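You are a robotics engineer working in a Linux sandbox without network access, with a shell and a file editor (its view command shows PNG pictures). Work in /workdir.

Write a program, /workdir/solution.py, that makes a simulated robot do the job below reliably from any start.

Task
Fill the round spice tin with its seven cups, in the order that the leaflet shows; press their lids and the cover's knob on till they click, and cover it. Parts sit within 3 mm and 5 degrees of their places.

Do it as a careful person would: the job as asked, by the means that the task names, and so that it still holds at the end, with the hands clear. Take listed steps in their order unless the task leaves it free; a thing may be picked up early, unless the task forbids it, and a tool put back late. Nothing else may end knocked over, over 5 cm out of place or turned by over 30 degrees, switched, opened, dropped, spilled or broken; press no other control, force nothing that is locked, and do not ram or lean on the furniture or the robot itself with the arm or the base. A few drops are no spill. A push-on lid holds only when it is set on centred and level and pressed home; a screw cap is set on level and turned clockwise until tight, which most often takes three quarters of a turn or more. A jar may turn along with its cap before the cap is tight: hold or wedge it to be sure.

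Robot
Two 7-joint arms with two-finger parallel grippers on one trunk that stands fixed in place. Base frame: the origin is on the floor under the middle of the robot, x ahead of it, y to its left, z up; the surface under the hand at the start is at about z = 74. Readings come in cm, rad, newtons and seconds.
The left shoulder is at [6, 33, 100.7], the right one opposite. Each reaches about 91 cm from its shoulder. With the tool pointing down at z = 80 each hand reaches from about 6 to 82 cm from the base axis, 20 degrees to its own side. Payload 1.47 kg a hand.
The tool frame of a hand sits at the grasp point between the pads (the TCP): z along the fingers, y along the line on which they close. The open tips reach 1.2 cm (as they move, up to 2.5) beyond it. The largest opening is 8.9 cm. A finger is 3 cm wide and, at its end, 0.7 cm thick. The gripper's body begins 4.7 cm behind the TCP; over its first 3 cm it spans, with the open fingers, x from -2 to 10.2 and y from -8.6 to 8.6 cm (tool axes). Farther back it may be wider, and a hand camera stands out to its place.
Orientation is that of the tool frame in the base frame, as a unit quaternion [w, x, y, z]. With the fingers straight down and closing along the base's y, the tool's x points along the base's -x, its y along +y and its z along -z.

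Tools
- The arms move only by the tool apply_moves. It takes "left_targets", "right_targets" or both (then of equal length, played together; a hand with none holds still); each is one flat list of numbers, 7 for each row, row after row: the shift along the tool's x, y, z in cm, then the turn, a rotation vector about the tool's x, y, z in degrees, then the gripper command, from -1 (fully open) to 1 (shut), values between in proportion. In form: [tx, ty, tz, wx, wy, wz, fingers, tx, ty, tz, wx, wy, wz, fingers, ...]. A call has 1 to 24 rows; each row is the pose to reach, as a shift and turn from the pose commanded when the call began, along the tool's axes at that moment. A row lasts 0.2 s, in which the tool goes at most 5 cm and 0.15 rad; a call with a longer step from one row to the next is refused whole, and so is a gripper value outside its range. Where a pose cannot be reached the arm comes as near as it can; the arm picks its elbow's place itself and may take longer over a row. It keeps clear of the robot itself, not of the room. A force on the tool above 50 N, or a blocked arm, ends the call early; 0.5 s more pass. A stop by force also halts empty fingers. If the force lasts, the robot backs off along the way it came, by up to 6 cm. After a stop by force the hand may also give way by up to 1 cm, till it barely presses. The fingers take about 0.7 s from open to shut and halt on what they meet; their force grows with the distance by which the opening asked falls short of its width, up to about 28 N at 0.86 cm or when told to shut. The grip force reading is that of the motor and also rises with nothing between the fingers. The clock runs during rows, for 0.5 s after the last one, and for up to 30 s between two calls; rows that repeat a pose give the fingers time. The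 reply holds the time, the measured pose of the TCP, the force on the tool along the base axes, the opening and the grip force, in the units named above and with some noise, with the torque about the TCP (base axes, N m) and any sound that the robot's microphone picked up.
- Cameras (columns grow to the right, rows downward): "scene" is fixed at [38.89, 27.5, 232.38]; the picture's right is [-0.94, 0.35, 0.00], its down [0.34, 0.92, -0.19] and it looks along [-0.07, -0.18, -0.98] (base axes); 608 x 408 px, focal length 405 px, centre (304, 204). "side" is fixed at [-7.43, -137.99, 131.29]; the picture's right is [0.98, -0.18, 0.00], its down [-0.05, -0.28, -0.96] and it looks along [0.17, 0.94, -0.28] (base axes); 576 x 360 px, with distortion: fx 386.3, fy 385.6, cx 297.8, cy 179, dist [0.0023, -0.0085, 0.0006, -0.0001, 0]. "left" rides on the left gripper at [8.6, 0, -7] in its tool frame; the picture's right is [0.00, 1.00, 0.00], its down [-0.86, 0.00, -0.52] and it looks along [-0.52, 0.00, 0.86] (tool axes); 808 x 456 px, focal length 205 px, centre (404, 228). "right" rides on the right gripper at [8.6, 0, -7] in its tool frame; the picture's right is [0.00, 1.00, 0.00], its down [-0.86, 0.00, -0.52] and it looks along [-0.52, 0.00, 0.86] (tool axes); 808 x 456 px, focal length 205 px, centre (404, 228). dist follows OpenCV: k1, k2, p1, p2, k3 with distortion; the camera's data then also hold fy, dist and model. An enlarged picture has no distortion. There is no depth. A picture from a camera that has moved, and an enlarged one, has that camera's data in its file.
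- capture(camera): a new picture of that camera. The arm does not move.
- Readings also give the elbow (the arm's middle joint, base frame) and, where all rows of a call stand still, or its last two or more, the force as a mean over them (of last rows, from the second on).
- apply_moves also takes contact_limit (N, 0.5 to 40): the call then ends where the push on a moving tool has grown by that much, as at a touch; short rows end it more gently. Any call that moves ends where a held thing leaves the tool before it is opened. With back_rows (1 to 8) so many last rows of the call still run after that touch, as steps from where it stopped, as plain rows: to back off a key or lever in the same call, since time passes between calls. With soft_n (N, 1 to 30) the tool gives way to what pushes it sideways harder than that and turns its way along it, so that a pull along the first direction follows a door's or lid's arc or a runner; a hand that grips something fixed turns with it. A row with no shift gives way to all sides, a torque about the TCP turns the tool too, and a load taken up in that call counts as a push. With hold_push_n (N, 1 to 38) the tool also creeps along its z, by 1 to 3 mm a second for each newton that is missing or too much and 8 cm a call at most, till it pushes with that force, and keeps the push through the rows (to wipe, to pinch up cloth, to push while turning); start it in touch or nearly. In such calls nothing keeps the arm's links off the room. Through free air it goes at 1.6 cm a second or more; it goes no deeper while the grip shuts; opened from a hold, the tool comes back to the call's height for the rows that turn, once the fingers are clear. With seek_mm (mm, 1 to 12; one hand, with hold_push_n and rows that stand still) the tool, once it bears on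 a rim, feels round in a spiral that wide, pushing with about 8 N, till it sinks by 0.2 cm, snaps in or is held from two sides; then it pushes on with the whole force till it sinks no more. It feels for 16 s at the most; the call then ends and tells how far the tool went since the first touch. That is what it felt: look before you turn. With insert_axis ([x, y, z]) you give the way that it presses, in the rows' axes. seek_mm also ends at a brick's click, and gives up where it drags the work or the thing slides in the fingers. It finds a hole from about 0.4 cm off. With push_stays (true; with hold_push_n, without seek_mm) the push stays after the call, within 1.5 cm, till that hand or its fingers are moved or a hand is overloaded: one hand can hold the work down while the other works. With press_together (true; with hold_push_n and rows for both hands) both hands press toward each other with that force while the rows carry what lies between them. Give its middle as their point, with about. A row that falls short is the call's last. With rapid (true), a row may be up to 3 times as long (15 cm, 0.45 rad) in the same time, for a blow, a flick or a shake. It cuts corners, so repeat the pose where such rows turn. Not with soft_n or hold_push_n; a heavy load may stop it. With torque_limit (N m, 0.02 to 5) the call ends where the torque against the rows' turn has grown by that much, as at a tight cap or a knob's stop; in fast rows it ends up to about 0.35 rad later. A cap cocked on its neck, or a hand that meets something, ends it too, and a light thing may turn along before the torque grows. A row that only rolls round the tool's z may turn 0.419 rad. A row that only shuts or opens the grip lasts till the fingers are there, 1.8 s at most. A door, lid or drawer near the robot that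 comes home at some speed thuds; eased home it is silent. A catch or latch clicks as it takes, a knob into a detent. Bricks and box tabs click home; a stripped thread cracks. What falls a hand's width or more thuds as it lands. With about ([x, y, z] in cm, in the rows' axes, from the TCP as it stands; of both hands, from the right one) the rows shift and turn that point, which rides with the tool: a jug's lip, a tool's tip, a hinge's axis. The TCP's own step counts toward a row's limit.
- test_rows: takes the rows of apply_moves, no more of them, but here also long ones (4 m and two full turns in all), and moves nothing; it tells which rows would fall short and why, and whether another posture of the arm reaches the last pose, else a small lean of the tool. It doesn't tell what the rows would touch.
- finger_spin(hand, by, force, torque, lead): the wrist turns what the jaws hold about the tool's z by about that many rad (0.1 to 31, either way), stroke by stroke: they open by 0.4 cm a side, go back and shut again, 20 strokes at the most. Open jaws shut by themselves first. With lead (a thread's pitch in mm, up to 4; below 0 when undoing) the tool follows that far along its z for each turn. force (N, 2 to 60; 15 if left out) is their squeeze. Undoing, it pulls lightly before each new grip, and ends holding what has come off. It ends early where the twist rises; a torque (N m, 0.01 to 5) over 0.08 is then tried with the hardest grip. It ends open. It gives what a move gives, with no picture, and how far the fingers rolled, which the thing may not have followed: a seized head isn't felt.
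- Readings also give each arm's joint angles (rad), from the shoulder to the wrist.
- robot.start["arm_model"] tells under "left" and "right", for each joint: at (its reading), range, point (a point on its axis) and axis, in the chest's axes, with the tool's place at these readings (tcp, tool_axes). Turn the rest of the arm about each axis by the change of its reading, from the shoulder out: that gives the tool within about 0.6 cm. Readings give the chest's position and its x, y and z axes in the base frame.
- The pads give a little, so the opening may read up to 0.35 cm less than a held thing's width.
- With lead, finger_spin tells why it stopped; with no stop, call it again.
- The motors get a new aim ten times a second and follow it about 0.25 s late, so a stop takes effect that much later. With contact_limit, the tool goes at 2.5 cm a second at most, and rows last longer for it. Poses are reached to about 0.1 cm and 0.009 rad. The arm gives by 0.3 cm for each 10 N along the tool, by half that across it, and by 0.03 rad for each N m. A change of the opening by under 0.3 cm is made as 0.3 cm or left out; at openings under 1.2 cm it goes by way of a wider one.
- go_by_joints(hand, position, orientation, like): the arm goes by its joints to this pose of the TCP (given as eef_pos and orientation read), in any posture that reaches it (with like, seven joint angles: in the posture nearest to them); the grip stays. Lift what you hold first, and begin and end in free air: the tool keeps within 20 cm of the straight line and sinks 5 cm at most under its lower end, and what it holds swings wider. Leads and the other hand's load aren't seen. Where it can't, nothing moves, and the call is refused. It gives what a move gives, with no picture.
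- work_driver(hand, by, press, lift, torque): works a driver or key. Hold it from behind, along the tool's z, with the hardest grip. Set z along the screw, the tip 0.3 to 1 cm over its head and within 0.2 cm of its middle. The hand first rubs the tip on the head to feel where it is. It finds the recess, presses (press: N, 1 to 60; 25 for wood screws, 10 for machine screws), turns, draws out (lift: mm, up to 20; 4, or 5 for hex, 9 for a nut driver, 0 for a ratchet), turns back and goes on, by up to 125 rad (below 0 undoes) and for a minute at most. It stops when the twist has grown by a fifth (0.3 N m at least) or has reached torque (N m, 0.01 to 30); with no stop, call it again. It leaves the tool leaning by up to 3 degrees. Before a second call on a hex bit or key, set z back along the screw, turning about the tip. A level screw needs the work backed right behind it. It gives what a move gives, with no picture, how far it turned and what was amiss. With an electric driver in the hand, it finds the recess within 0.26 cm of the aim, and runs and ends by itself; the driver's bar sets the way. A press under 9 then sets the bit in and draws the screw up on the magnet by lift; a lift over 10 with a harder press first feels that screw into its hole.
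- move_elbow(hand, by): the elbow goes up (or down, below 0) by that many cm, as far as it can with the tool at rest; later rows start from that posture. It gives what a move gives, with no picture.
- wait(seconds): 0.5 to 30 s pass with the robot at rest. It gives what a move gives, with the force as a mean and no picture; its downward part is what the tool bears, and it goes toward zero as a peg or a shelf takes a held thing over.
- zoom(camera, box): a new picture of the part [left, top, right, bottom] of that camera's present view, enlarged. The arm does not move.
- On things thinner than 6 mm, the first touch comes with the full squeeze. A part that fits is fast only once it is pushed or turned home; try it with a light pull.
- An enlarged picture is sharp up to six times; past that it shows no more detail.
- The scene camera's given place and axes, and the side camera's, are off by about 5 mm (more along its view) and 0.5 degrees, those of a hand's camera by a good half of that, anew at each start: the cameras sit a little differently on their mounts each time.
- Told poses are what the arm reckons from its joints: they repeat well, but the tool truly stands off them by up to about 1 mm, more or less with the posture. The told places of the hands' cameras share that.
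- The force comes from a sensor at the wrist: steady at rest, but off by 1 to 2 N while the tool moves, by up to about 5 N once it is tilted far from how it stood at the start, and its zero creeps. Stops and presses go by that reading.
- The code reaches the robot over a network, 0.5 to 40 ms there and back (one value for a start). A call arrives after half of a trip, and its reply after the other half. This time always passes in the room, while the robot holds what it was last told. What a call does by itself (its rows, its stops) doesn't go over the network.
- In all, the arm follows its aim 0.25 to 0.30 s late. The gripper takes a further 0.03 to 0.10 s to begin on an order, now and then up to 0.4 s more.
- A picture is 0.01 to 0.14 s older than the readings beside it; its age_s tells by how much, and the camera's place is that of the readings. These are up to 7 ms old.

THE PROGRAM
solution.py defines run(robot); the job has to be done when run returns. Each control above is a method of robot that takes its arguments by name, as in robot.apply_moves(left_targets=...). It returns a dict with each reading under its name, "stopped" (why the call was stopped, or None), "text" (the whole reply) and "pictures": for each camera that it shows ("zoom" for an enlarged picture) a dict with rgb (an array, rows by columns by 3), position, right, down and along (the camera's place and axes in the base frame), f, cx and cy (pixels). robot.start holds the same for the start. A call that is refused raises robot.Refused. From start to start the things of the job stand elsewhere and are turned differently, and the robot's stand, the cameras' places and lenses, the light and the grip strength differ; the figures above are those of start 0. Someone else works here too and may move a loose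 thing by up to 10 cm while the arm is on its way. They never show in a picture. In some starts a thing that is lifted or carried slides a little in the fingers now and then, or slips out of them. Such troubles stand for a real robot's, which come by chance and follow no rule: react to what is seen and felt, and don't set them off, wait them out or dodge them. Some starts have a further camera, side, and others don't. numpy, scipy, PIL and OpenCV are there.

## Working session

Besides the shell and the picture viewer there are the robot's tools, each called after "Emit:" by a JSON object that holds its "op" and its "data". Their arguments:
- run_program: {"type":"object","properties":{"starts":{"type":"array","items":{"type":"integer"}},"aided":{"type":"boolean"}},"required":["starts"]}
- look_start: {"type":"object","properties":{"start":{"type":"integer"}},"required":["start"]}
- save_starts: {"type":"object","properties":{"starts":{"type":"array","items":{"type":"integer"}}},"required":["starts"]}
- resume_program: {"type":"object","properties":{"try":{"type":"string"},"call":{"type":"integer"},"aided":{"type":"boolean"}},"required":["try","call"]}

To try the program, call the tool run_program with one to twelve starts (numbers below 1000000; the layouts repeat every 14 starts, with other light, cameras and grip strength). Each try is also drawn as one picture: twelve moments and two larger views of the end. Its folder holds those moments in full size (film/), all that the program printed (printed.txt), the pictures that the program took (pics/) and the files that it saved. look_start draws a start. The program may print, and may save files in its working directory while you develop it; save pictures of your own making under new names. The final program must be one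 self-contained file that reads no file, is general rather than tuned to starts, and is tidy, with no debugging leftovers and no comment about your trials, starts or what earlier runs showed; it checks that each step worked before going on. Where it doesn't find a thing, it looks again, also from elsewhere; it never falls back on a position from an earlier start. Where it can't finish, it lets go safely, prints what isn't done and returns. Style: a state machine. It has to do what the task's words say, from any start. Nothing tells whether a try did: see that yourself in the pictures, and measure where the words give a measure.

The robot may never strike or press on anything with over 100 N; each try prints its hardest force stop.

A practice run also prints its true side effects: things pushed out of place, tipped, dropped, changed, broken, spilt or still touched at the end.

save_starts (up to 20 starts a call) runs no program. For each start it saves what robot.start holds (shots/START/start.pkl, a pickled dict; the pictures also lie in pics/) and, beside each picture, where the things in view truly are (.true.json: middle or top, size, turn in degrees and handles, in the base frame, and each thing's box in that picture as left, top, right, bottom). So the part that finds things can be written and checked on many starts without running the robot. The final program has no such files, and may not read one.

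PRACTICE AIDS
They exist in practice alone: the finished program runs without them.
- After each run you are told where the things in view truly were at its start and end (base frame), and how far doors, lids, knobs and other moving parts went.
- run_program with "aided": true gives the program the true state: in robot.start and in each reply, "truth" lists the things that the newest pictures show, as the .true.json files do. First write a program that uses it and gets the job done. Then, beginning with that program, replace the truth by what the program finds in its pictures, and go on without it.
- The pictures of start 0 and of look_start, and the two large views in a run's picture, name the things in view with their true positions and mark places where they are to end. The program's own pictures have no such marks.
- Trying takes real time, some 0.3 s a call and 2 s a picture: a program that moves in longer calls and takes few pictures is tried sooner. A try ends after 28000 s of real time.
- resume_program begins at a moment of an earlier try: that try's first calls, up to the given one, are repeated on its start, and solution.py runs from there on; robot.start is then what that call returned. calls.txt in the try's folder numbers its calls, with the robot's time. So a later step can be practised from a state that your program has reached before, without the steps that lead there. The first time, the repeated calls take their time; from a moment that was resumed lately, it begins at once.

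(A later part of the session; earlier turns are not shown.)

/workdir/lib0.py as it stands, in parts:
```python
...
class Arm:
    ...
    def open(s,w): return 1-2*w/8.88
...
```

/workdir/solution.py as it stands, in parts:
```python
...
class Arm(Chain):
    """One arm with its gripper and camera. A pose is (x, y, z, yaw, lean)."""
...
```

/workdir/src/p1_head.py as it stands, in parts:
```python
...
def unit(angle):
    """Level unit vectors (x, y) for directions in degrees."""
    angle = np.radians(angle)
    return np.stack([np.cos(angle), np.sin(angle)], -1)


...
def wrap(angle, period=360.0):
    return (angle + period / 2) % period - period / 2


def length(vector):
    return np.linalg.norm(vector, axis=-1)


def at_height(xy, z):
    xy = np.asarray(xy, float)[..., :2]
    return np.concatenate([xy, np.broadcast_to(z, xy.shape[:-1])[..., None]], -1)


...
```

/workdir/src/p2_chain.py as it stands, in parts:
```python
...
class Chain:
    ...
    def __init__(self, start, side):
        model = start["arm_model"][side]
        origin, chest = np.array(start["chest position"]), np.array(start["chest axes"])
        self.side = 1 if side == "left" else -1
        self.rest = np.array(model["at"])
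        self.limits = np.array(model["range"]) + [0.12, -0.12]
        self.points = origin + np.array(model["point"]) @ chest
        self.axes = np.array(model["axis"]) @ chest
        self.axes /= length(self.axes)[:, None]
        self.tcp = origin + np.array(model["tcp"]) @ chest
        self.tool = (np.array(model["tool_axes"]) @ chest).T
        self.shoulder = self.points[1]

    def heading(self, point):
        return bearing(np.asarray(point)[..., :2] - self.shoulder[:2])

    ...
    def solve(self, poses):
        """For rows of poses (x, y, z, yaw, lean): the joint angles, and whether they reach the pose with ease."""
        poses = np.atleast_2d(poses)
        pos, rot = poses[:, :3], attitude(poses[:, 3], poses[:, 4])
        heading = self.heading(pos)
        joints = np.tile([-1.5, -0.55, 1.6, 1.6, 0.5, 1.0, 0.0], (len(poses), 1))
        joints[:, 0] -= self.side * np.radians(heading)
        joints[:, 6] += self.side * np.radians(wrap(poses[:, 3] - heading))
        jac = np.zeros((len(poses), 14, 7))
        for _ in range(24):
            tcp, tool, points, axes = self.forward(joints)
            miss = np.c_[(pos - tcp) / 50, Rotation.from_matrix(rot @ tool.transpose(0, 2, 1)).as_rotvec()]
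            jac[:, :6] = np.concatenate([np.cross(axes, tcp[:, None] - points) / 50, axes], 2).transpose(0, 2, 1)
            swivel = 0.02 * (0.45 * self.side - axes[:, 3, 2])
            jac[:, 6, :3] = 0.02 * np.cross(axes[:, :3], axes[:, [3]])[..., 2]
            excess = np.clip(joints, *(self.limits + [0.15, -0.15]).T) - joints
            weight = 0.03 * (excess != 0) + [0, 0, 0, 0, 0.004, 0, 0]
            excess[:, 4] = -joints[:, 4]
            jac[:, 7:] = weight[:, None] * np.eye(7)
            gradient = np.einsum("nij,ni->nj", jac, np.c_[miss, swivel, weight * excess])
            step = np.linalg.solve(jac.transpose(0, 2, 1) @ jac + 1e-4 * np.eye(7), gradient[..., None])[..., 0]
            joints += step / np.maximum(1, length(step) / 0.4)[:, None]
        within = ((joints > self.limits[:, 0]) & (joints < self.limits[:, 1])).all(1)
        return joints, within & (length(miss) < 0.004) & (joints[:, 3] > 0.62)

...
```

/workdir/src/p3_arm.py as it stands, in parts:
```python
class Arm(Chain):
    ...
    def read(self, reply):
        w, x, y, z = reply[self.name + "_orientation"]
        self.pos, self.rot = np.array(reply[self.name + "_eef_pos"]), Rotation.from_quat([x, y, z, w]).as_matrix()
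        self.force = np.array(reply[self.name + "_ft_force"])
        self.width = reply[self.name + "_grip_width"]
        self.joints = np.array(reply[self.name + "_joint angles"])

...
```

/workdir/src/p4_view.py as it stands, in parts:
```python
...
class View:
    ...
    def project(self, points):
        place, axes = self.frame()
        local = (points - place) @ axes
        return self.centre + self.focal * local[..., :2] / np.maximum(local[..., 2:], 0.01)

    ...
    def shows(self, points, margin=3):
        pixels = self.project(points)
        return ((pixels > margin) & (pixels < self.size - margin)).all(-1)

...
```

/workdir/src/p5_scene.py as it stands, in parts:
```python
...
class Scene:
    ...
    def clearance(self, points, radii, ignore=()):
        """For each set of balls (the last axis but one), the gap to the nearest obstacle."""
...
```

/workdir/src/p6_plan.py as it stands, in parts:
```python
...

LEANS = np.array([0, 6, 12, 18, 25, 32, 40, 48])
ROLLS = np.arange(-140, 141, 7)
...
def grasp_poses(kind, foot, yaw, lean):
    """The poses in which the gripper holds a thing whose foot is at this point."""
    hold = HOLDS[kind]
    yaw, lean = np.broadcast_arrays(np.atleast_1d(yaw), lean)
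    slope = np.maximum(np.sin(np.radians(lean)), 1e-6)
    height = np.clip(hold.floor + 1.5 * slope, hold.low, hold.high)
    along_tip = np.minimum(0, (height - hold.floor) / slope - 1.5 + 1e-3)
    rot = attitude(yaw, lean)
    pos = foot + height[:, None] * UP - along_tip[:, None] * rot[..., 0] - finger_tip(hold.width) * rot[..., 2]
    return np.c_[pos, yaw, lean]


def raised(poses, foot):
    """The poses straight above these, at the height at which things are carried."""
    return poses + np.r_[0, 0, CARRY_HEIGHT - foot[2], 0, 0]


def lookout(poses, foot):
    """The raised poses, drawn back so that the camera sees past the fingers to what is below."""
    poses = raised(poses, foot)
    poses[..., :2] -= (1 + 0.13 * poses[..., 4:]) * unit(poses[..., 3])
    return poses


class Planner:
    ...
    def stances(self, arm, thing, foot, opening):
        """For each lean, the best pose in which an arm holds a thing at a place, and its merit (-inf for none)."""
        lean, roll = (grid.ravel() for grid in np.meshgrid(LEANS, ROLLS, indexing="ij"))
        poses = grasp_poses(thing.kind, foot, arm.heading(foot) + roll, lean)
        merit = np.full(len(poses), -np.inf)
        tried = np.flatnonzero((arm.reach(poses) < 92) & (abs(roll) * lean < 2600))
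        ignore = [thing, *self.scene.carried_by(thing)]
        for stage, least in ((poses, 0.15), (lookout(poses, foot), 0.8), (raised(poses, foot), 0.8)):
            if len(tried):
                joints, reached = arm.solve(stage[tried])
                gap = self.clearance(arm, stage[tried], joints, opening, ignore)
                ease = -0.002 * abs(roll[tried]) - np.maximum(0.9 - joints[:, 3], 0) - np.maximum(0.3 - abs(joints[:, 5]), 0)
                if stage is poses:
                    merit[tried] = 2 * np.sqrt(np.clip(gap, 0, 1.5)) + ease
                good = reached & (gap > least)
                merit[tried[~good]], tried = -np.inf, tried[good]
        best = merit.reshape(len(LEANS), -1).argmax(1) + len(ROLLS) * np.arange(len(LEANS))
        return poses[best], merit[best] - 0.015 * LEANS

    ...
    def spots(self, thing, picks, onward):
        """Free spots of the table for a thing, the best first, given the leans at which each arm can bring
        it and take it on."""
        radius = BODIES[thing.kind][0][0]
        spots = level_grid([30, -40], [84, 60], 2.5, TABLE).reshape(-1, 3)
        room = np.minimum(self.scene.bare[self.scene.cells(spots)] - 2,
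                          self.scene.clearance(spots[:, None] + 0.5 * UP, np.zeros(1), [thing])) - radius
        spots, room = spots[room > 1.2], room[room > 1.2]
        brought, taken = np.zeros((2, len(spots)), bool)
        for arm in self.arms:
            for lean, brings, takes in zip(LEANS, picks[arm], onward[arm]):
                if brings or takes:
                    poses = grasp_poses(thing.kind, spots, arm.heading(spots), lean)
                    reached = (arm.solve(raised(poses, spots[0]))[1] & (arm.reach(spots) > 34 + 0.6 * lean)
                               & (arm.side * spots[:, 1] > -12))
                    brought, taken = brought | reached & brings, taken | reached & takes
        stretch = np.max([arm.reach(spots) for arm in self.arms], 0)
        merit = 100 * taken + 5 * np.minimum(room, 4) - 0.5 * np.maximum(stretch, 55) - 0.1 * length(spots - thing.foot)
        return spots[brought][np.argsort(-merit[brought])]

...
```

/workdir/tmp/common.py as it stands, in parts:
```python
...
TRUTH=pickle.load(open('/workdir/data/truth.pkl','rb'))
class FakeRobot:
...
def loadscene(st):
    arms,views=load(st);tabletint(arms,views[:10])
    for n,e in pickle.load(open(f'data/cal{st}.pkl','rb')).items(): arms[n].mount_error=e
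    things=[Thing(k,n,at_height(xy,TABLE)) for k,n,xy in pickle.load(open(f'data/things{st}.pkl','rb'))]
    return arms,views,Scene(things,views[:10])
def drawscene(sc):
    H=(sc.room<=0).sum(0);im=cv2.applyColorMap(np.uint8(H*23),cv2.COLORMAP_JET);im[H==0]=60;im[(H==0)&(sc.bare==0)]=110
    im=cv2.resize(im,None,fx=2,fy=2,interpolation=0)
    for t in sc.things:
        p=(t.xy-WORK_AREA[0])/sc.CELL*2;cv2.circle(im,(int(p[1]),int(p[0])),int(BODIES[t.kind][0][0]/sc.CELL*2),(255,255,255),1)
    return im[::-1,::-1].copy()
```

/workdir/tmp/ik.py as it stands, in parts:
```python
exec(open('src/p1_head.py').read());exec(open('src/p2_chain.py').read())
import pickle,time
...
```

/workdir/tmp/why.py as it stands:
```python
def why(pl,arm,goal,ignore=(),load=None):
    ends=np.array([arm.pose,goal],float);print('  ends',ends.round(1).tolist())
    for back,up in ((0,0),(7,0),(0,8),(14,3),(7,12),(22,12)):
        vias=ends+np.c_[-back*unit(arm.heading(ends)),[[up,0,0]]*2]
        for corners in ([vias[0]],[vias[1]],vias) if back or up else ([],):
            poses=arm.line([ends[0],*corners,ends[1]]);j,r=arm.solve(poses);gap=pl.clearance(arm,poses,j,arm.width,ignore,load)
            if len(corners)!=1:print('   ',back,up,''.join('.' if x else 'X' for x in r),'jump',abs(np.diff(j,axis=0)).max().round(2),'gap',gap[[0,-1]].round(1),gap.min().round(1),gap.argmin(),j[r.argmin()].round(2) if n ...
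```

```bash
cd /workdir; python3 - <<'E'
import re
def sub(f,a,b,n=1):
    s=open(f).read();assert s.count(a)>=1,(f,a);open(f,'w').write(s.replace(a,b))
sub('src/p2_chain.py',"(joints[:, 3] > 0.62)","(joints[:, 3] > 0.62) & (joints[:, 5] > 0.2)")
sub('src/p6_plan.py',"LEANS = np.array([0, 6, 12, 18, 25, 32, 40, 48])","LEANS = np.array([-18, -12, -6, 0, 6, 12, 18, 25, 32, 40, 48])")
sub('src/p6_plan.py',"slope = np.maximum(np.sin(np.radians(lean)), 1e-6)","slope = np.maximum(np.sin(np.radians(abs(lean))), 1e-6)")
sub('src/p6_plan.py',"along_tip = np.minimum(0, (height - hold.floor) / slope - 1.5 + 1e-3)","along_tip = np.sign(lean) * np.minimum(0, (height - hold.floor) / slope - 1.5)")
sub('src/p6_plan.py',"(1 + 0.13 * poses[..., 4:])","(1 + 0.13 * np.maximum(poses[..., 4:], 0))")
sub('src/p6_plan.py',"(abs(roll) * lean < 2600)","(abs(roll * lean) < 2600)")
sub('src/p6_plan.py',"merit[best] - 0.015 * LEANS","merit[best] - 0.015 * abs(LEANS) - 0.2 * (LEANS < 0)")
sub('src/p6_plan.py',"34 + 0.6 * lean","34 + 0.6 * abs(lean)")
E
export OMP_NUM_THREADS=1 OPENBLAS_NUM_THREADS=1; (python3 tmp/d7.py 0 1 2 3 4 5 6 > tmp/o1.txt 2>&1 &  python3 tmp/d7.py 7 8 9 10 11 12 13 > tmp/o2.txt 2>&1; wait); cat tmp/o1.txt tmp/o2.txt | python3 -c "
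import sys,re
for l in sys.stdin:
    if '|' in l:
        p=l.strip().split(' | ');print(p[0][:22],' | '.join(x for x in p if re.search(r'->|NO|FAIL| [lr](-|[2-4]\d)',x)))
    else: print(l.rstrip()[:150])"
```

```text
0 24 tin [65.  2.] tur maso[ 62 -30] r0/-42/0->[ 40. -10.] l0/0/-70 | lid[ 92 -24] r40/0/7 | knob[ 76 -16] l40/14/-7
  ends [[79.7, -35.6, 89.7, 36.9, 48.0], [49.1, -1.4, 89.7, 57.9, 48.0]]
    0 0 .................... jump 2.55 gap [8.7 8.8] 7.0 15
    7 0 ........................ jump 1.72 gap [8.7 8.8] 8.7 0
    0 8 ............................ jump 1.44 gap [8.7 8.8] 8.7 0
    14 3 ............................. jump 1.43 gap [8.7 8.8] 8.7 0
    7 12 .............................. jump 2.13 gap [8.7 8.8] 8.7 0
    22 12 ..................................... jump 2.12 gap [8.7 8.8] 8.7 0
  ends [[49.1, -1.4, 89.7, 57.9, 48.0], [28.0, -33.0, 106.0, 0.0, 0.0]]
    0 0 .X................ jump 1.48 gap [ 8.8 40. ] 8.8 0 [-0.29  0.01  0.96  2.4   1.71  0.2  -1.92]
    7 0 ....................... jump 1.03 gap [ 8.8 40. ] 8.8 0
    0 8 .......................... jump 1.44 gap [ 8.8 40. ] 8.8 0
    14 3 ............................ jump 1.43 gap [ 8.8 40. ] 8.8 0
    7 12 ............................. jump 2.13 gap [ 8.8 40. ] 8.8 0
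    22 12 ...................................... jump 3.73 gap [ 8.8 40. ] 8.8 0
1 29 tin [67. -1.] tur maso[ 89 -38] r32/0/0->[50. -2.] l0/0/-63 | knob[ 87 -30] r48/36/22 NOROUTEcarry->[50.  0.] l12/0/0 NOPARK
2 32 tin [59.  4.] tur chil[ 91 -16] r48/7/22->[ 68. -10.] r0/-21/49 | knob[ 89 -30] r40/0/0
3 20 tin [58.  7.] tur knob[ 43 -35] r40/29/0
4 23 tin [64. 13.] tur cumi[80  4] l32/0/-36->[40. 10.] r0/0/-21 | lid[78 -5] r25/0/0 | lid[ 92 -24] FAIL
  ends [[59.5, 49.8, 90.3, 72.8, 48.0], [59.4, 24.6, 90.3, -30.3, 48.0]]
    0 0 ..XXXXXXXXX. jump 2.92 gap [8.  7.2] 7.0 9 [-1.92 -0.59  1.74  2.35 -0.53  0.16  1.48]
    7 0 .....XXXXXX..... jump 2.33 gap [8.  7.2] 3.7 10 [-1.52 -0.64  1.44  2.63 -0.39  0.04  1.34]
    0 8 .......XXXXX........ jump 1.4 gap [8.  7.2] 7.2 19 [-1.56 -0.52  1.41  2.39 -0.23  0.19  1.  ]
    14 3 ........XXXXX......... jump 1.63 gap [8.  7.2] 1.5 12 [-0.96 -0.69  0.96  2.83 -0.44  0.19  1.32]
    7 12 ..........XXX......... jump 2.15 gap [8.  7.2] 5.6 10 [-0.84 -0.6   0.83  2.66  0.23  0.15  0.34]
    22 12 ................XX.............. jump 2.14 gap [8.  7.2] -0.8 20 [-0.34 -1.33  0.51  3.06  0.53  0.56 -0.04]
  ends [[59.4, 24.6, 90.3, -30.3, 48.0], [76.9, 10.0, 89.8, -158.1, -18.0]]
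    0 0 ............. jump 2.52 gap [7.1 0.8] 0.8 12
    7 0 ................... jump 1.03 gap [7.1 0.8] 0.8 18
    0 8 .............XXX..... jump 1.4 gap [7.1 0.8] 0.8 16 [-2.78 -1.12  2.67  0.3   0.4   1.74 -1.98]
    14 3 ......................... jump 1.4 gap [7.1 0.8] 0.8 24
    7 12 ......................... jump 2.15 gap [7.1 0.8] 0.8 24
    22 12 ................................... jump 2.14 gap [7.1 0.8] -0.8 11
5 23 tin [60. 18.] tur chil[ 83 -18] r18/0/0->[30. 10.] l0/0/98 | lid[62 58] l48/50/-21 NOROUTEcarry | knob[77 10] l-18/-140/-28 NOROUTElook
  ends [[78.9, 5.0, 89.7, 17.7, 48.0], [63.7, 56.1, 89.7, 7.5, 48.0]]
    0 0 ....XXXXXXXXXXXXX...... jump 2.93 gap [ 8.2 10.8] 6.4 12 [-2.2  -0.78  2.36  1.71 -0.25  0.16  1.02]
    7 0 .....XXXXXXXXXXXXXXXXXXX... jump 3.1 gap [ 8.2 10.8] 5.9 23 [-1.99 -0.72  2.23  1.89 -0.35  0.15  1.19]
    0 8 ..........XXXXXXXXXX........... jump 0.33 gap [ 8.2 10.8] 6.9 6 [-2.1  -0.61  2.22  1.82 -0.02  0.2   0.68]
    14 3 .......XXXXXXXXXXXXXX.....XX... jump 3.14 gap [ 8.2 10.8] 5.9 27 [-1.68 -0.6   1.99  2.1  -0.37  0.17  1.21]
    7 12 ............XXXXXXXXX............ jump 0.24 gap [ 8.2 10.8] 8.2 0 [-1.65 -0.47  1.8   2.1   0.06  0.19  0.56]
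    22 12 ...............XXXXXXXX...........XX... jump 2.53 gap [ 8.2 10.8] 8.2 0 [-0.74 -0.56  1.03  2.54 -0.02  0.19  0.68]
6 26 tin [62. 32.] tur lid[80 18] l40/-7/-7 | knob[87  8] l48/36/-14 NOROUTEcarry
7 27 tin [60. 10.] tur lid[75 -5] l32/-21/-7 | lid[58 49] l-18/-98/0 | knob[ 87 -18] r32/21/0->[50. -2.] l0/-49/0
8 34 tin [59. 12.] tur maso[ 31 -16] r0/0/0->[ 30. -10.] l0/0/-70 | knob[ 87 -22] r25/0/0->[48. -2.] l0/0/0
9 22 tin [62. 14.] tur lid[55 52] l-12/-105/0
10 20 tin [63. 18.] tu maso[ 81 -13] r18/0/0->[45.  5.] l0/0/98 | lid[58 56] l-12/-112/0
11 31 tin [60.  8.] tu maso[ 62 -25] r0/0/0->[45. -5.] l0/0/-70 | lid[75  0] l32/-28/-7 | knob[ 75 -17] l40/0/-7
12 22 tin [64. 10.] tu maso[ 62 -21] r0/-21/0->[45. -5.] l0/0/-70 | lid[81 -7] r40/7/7 | lid[ 91 -19] r48/0/7 | knob[ 44 -25] l25/-43/0
13 19 tin [59. 20.] tu lid[80 -5] r25/0/0 | lid[56 61] FAIL
```

```bash
cd /workdir; cat > tmp/d8.py <<'E'
exec(open('tmp/common.py').read())
st=int(sys.argv[1]);xy=np.array(eval(sys.argv[2]));an=sys.argv[3]
arms,views,sc=loadscene(st);pl=Planner(list(arms.values()));pl.scene=sc;arm=arms[an]
th=min(sc.things,key=lambda t:length(t.xy-xy));print(th)
op=HOLDS[th.kind].width+HOLDS[th.kind].room
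for lean in LEANS:
    P=grasp_poses(th.kind,th.foot,arm.heading(th.foot)+ROLLS,lean);row=[]
    for stage in (P,lookout(P,th.foot),raised(P,th.foot)):
        j,ok=arm.solve(stage);g=pl.clearance(arm,stage,j,op,[th])
        row.append(''.join('x' if not o else '-' if x<0 else str(min(9,int(x*4))) for o,x in zip(ok,g)))
    print('%4d'%lean,*row)
cv2.imwrite('tmp/a.png',drawscene(sc))
E
python3 tmp/d8.py 4 92,-24 right; python3 tmp/d8.py 13 56,61 left
```

```text
Thing(kind='lid', name='lid', foot=array([ 91.91, -23.55,  74.  ]), base=None)
 -18 xxxxxxxxxxxxxxxxxxxxxxxxxxxxxxxxxxxxxxxxx xxxxxxxxxxxxxxxxxxxxxxxxxxxxxxxxxxxxxxxxx xxxxxxxxxxxxxxxxxxxxxxxxxxxxxxxxxxxxxxxxx
 -12 xxxxxxxxxxxxxxxxxxxxxxxxxxxxxxxxxxxxxxxxx xxxxxxxxxxxxxxxxxxxxxxxxxxxxxxxxxxxxxxxxx xxxxxxxxxxxxxxxxxxxxxxxxxxxxxxxxxxxxxxxxx
  -6 xxxxxxxxxxxxxxxxxxxxxxxxxxxxxxxxxxxxxxxxx xxxxxxxxxxxxxxxxxxxxxxxxxxxxxxxxxxxxxxxxx xxxxxxxxxxxxxxxxxxxxxxxxxxxxxxxxxxxxxxxxx
   0 xxxxxxxxxxxxxxxxxxxxxxxxxxxxxxxxxxxxxxxxx xxxxxxxxxxxxxxxxxxxxxxxxxxxxxxxxxxxxxxxxx xxxxxxxxxxxxxxxxxxxxxxxxxxxxxxxxxxxxxxxxx
   6 xxxxxxxxxxxxxxxxxxxxxxxxxxxxxxxxxxxxxxxxx xxxxxxxxxxxxxxxxxxxxxxxxxxxxxxxxxxxxxxxxx xxxxxxxxxxxxxxxxxxxxxxxxxxxxxxxxxxxxxxxxx
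  12 xxxxxxxxxxxxxxxxxxxxxxxxxxxxxxxxxxxxxxxxx xxxxxxxxxxxxxxxxxxxxxxxxxxxxxxxxxxxxxxxxx xxxxxxxxxxxxxxxxxxxxxxxxxxxxxxxxxxxxxxxxx
  18 xxxxxxxxxxxxxxxxxxxxxxxxxxxxxxxxxxxxxxxxx xxxxxxxxxxxxxxxxxxxxxxxxxxxxxxxxxxxxxxxxx xxxxxxxxxxxxxxxxxxxxxxxxxxxxxxxxxxxxxxxxx
  25 xxxxxxxxxxxxxxxxxxxxxxxxxxxxxxxxxxxxxxxxx xxxxxxxxxxxxxxxxxxxxxxxxxxxxxxxxxxxxxxxxx xxxxxxxxxxxxxxxxxxxxxxxxxxxxxxxxxxxxxxxxx
  32 xxxxxxxxxxxxxxxxxxxxxxxxxxxxxxxxxxxxxxxxx xxxxxxxxxxxxxxxx99999997xxxxxxxxxxxxxxxxx xxxxxxxxxxxxxxxxxxxxxxxxxxxxxxxxxxxxxxxxx
  40 xxxxxxxxxxxxxxxxxxxxxxxxxxxxxxxxxxxxxxxxx xxxxxxxxxxxxxx99999999993-xxxxxxxxxxxxxxx xxxxxxxxxxxxxxxxxxx999xxxxxxxxxxxxxxxxxxx
  48 xxxxxxxxxxxxxxxxx9xx----xxxxxxxxxxxxxxxxx xxxxxxxxxxxxxx999xxx999982xxxxxxxxxxxxxxx xxxxxxxxxxxxxxxx999999995xxxxxxxxxxxxxxxx
Thing(kind='lid', name='lid', foot=array([55.84, 61.18, 74.  ]), base=None)
 -18 --010--------xxxxxxxxxxxxxxxxxxxxxxx----- ---------------xxxxxxxxxxxxxxxxxx-------- --010---------xxxxxxxxxxxxxxxxxxxx-------
 -12 ---------------xxxxxxxxxxxxxxxxxxxx------ ------------------xxxxxxxxxxxx----------- ----------------xxxxxxxxxxxxxxx----------
  -6 -------------------xxxxxxxxxxxx---------- ----------------------------------------- -----------------------------------------
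   0 x---------------------------------------- ----------------------------------------- -----------------------------------------
   6 xxxxx------------------------------------ xxxx------------------------------------- x----------------------------------------
  12 xxxxxxxxx-------------------------------- xxxxxxxx--------------------------------x xxxxxx-----------------------------------
  18 xxxxxxxxxx-----------------------------xx xxxxxxxxx-----------------------------xxx xxxxxxxx--------------------------------x
  25 xxxxxxxxxxx---------------------------xxx xxxxxxxxxx------------255555554444442xxxx xxxxxxxxx------------------------------xx
  32 xxxxxxxxxxxx---------xxxxxx-----------xxx xxxxxxxxxxx----------2778999999998775xxxx xxxxxxxxxx----------------------------xxx
  40 xxxxxxxxxxxxx--------xxxxxxx2222111--xxxx xxxxxxxxxxxx-------xxxxxx99999999999xxxxx xxxxxxxxxxx----------xxxxx222222111--xxxx
  48 xxxxxxxxxxxxxx-----xxxxxxxxx43444441xxxxx xxxxxxxxxxxxx-------xxxxxx9999999999xxxxx xxxxxxxxxxxx-------xxxxxxx4443444441-xxxx
```

View /workdir/tmp/a.png

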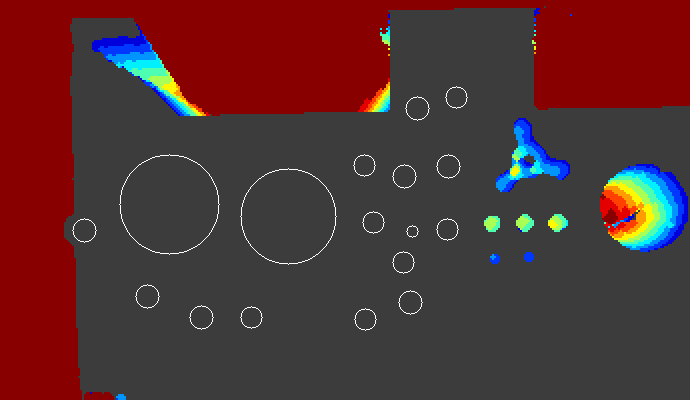

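```bash
cd /workdir; cat > tmp/d9.py <<'E'
exec(open('tmp/common.py').read())
ims=[]
for st in (13,5,9,10):
    arms,views,sc=loadscene(st)
    c=max((c for n,c in TRUTH[st] if 'lid' in n),key=lambda c:c[1]);print(st,c,min((t.xy for t in sc.things),key=lambda x:length(x-c[:2])))
    row=[]
    for v in views[5:]:
        if v.shows(at_height(c,74.),10):
            u,w=v.project(at_height(c,74.));im=cv2.getRectSubPix(v.rgb[...,::-1].copy(),(130,130),(u,w));row.append(cv2.resize(im,(300,300),interpolation=cv2.INTER_CUBIC))
    row=(row+[row[0]*0]*4)[:4];ims.append(np.hstack(row))
cv2.imwrite('tmp/a.png',np.uint8(np.clip(np.vstack(ims)*1.6,0,255)))
E
python3 tmp/d9.py
```

```text
13 (55.8, 61.3, 75.0) [55.84 61.18]
5 (62.0, 57.4, 75.0) [61.93 57.72]
9 (55.4, 52.1, 75.0) [55.49 52.26]
10 (58.2, 56.2, 75.0) [58.12 56.4 ]
```

View /workdir/tmp/a.png

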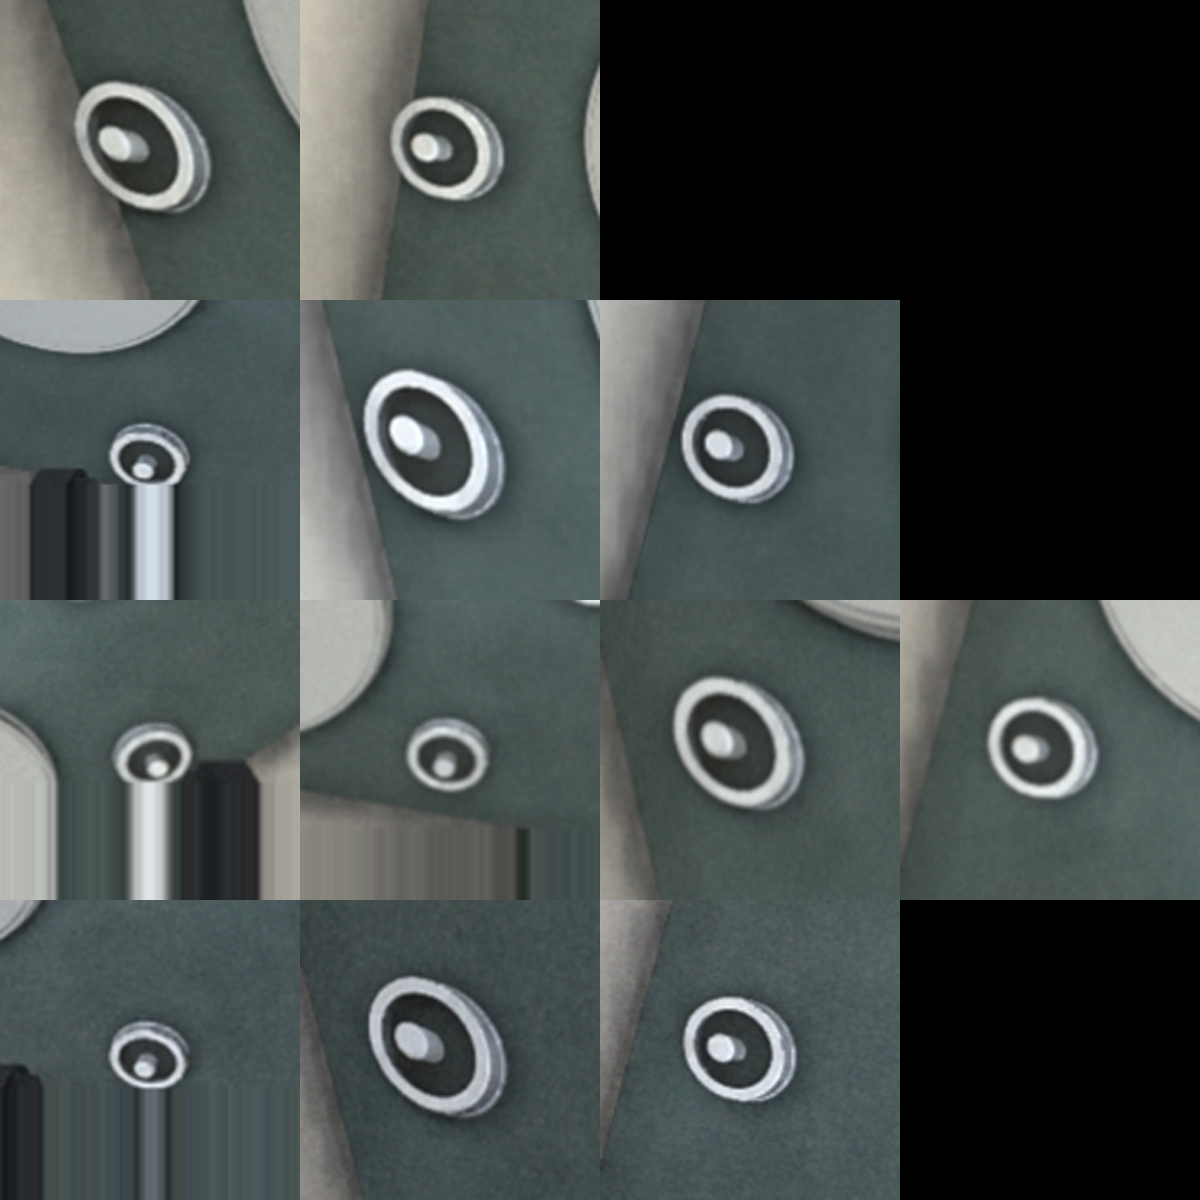

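```bash
cd /workdir; python3 - <<'E'
def sub(f,a,b,n=1):
    s=open(f).read();assert s.count(a)>=1,(f,a);open(f,'w').write(s.replace(a,b))
sub('src/p2_chain.py',"(joints[:, 3] > 0.62) & (joints[:, 5] > 0.2)","(joints[:, 3] > 0.55)")
sub('src/p2_chain.py',"""[:, None]
        within""","""[:, None]
            flipped = joints[:, 5] < 0
            joints[flipped, 4:] = joints[flipped, 4:] * [1, -1, 1] + [np.pi, 0, np.pi]
            joints[:, 4], joints[:, 6] = wrap(joints[:, 4], 2 * np.pi), wrap(joints[:, 6], 2 * np.pi)
        within""")
E
cat > tmp/d10.py <<'E'
exec(open('tmp/common.py').read())
rb=FakeRobot(0)
for n in ('left','right'):
    a=Arm(rb,n);print(a.limits.T)
    if n=='right':continue
    for lean in (32,48):
      for roll in (-60,-40,-20,0,20,40):
        r=np.arange(45,86,5.);P=np.c_[a.shoulder[:2]+r[:,None]*unit(-20),0*r+90,0*r-20+roll,0*r+lean]
        j,ok=a.solve(P);print(lean,roll,'q2',j[:,1].round(1),'q5',j[:,4].round(1),'q6',j[:,5].round(1),''.join('.' if x else 'X' for x in ok))
E
python3 tmp/d10.py
```

```text
[[-2.93 -1.9  -2.93  0.07 -2.93 -1.54 -2.93]
 [ 2.93  1.94  2.93  3.04  2.93  2.99  2.93]]
32 -60 q2 [-0.4 -0.4 -0.5 -0.6 -0.7 -0.8 -1.  -1.4 -1.4] q5 [1.2 1.2 1.2 1.1 1.1 1.1 1.  1.  0.9] q6 [1.1 1.1 1.1 1.1 1.1 1.2 1.3 1.4 1.4] .......XX
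32 -40 q2 [-0.5 -0.4 -0.4 -0.5 -0.6 -0.7 -0.9 -1.1 -1.4] q5 [1.3 1.3 1.3 1.2 1.2 1.1 1.  0.9 0.8] q6 [0.9 0.9 0.9 0.9 0.9 0.9 1.  1.1 1.2] ........X
32 -20 q2 [-0.5 -0.4 -0.4 -0.5 -0.6 -0.7 -0.8 -1.  -1.4] q5 [1.3 1.3 1.3 1.2 1.2 1.1 1.  0.9 0.6] q6 [0.6 0.6 0.6 0.6 0.6 0.7 0.7 0.8 1.1] ........X
32 0 q2 [-0.4 -0.4 -0.4 -0.5 -0.6 -0.7 -0.8 -1.  -1.3] q5 [1.2 1.2 1.1 1.  0.9 0.8 0.7 0.6 0.4] q6 [0.3 0.3 0.3 0.4 0.4 0.5 0.5 0.6 0.9] ........X
32 20 q2 [-0.4 -0.4 -0.4 -0.5 -0.6 -0.7 -0.8 -1.  -1.2] q5 [0.5 0.6 0.5 0.5 0.5 0.4 0.4 0.3 0.2] q6 [0.2 0.2 0.2 0.3 0.3 0.4 0.5 0.7 0.8] ........X
32 40 q2 [-0.5 -0.5 -0.5 -0.5 -0.6 -0.7 -0.9 -1.1 -1.3] q5 [0.1 0.1 0.1 0.1 0.1 0.1 0.1 0.1 0.1] q6 [0.3 0.3 0.4 0.4 0.5 0.6 0.7 0.9 1. ] ........X
48 -60 q2 [-0.4 -0.4 -0.5 -0.6 -0.7 -0.8 -1.  -1.5 -1.4] q5 [1.4 1.4 1.4 1.4 1.4 1.4 1.3 1.3 1.2] q6 [1.3 1.3 1.3 1.2 1.2 1.2 1.2 1.4 1.3] .......XX
48 -40 q2 [-0.5 -0.4 -0.4 -0.5 -0.6 -0.7 -0.8 -1.  -1.5] q5 [1.6 1.7 1.7 1.6 1.6 1.5 1.5 1.4 1.1] q6 [1.  1.  1.  0.9 0.9 0.9 0.9 0.9 1. ] ........X
48 -20 q2 [-0.5 -0.5 -0.5 -0.5 -0.6 -0.7 -0.8 -0.9 -1.1] q5 [1.9 1.9 1.9 1.9 1.8 1.7 1.6 1.4 1.2] q6 [0.7 0.7 0.6 0.6 0.6 0.6 0.5 0.5 0.6] .........
48 0 q2 [-0.2  0.1 -0.2 -0.3 -0.6 -0.7 -0.8 -0.9 -1.1] q5 [-2.8 -2.7 -2.8 -2.5  1.9  1.7  1.4  1.1  0.8] q6 [0.1 0.  0.  0.1 0.2 0.2 0.2 0.2 0.3] .XXX.....
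48 20 q2 [-0.4 -0.3 -0.3 -0.4 -0.6 -0.8 -0.8 -0.9 -1.1] q5 [ 0.8 -2.2 -1.8  1.1 -2.1  0.4  0.1  0.1  0.1] q6 [0.  0.2 0.2 0.  0.1 0.2 0.1 0.2 0.4] XXXXXX...
48 40 q2 [-0.6 -0.6 -0.6 -0.6 -0.7 -0.7 -0.9 -1.  -1.5] q5 [-0.5 -0.5 -0.5 -0.5 -0.5 -0.4 -0.4 -0.3 -0.2] q6 [0.1 0.1 0.1 0.2 0.2 0.3 0.4 0.5 1. ] ........X
[[-2.93 -1.9  -2.93  0.07 -2.93 -1.54 -2.93]
 [ 2.93  1.94  2.93  3.04  2.93  2.99  2.93]]
```

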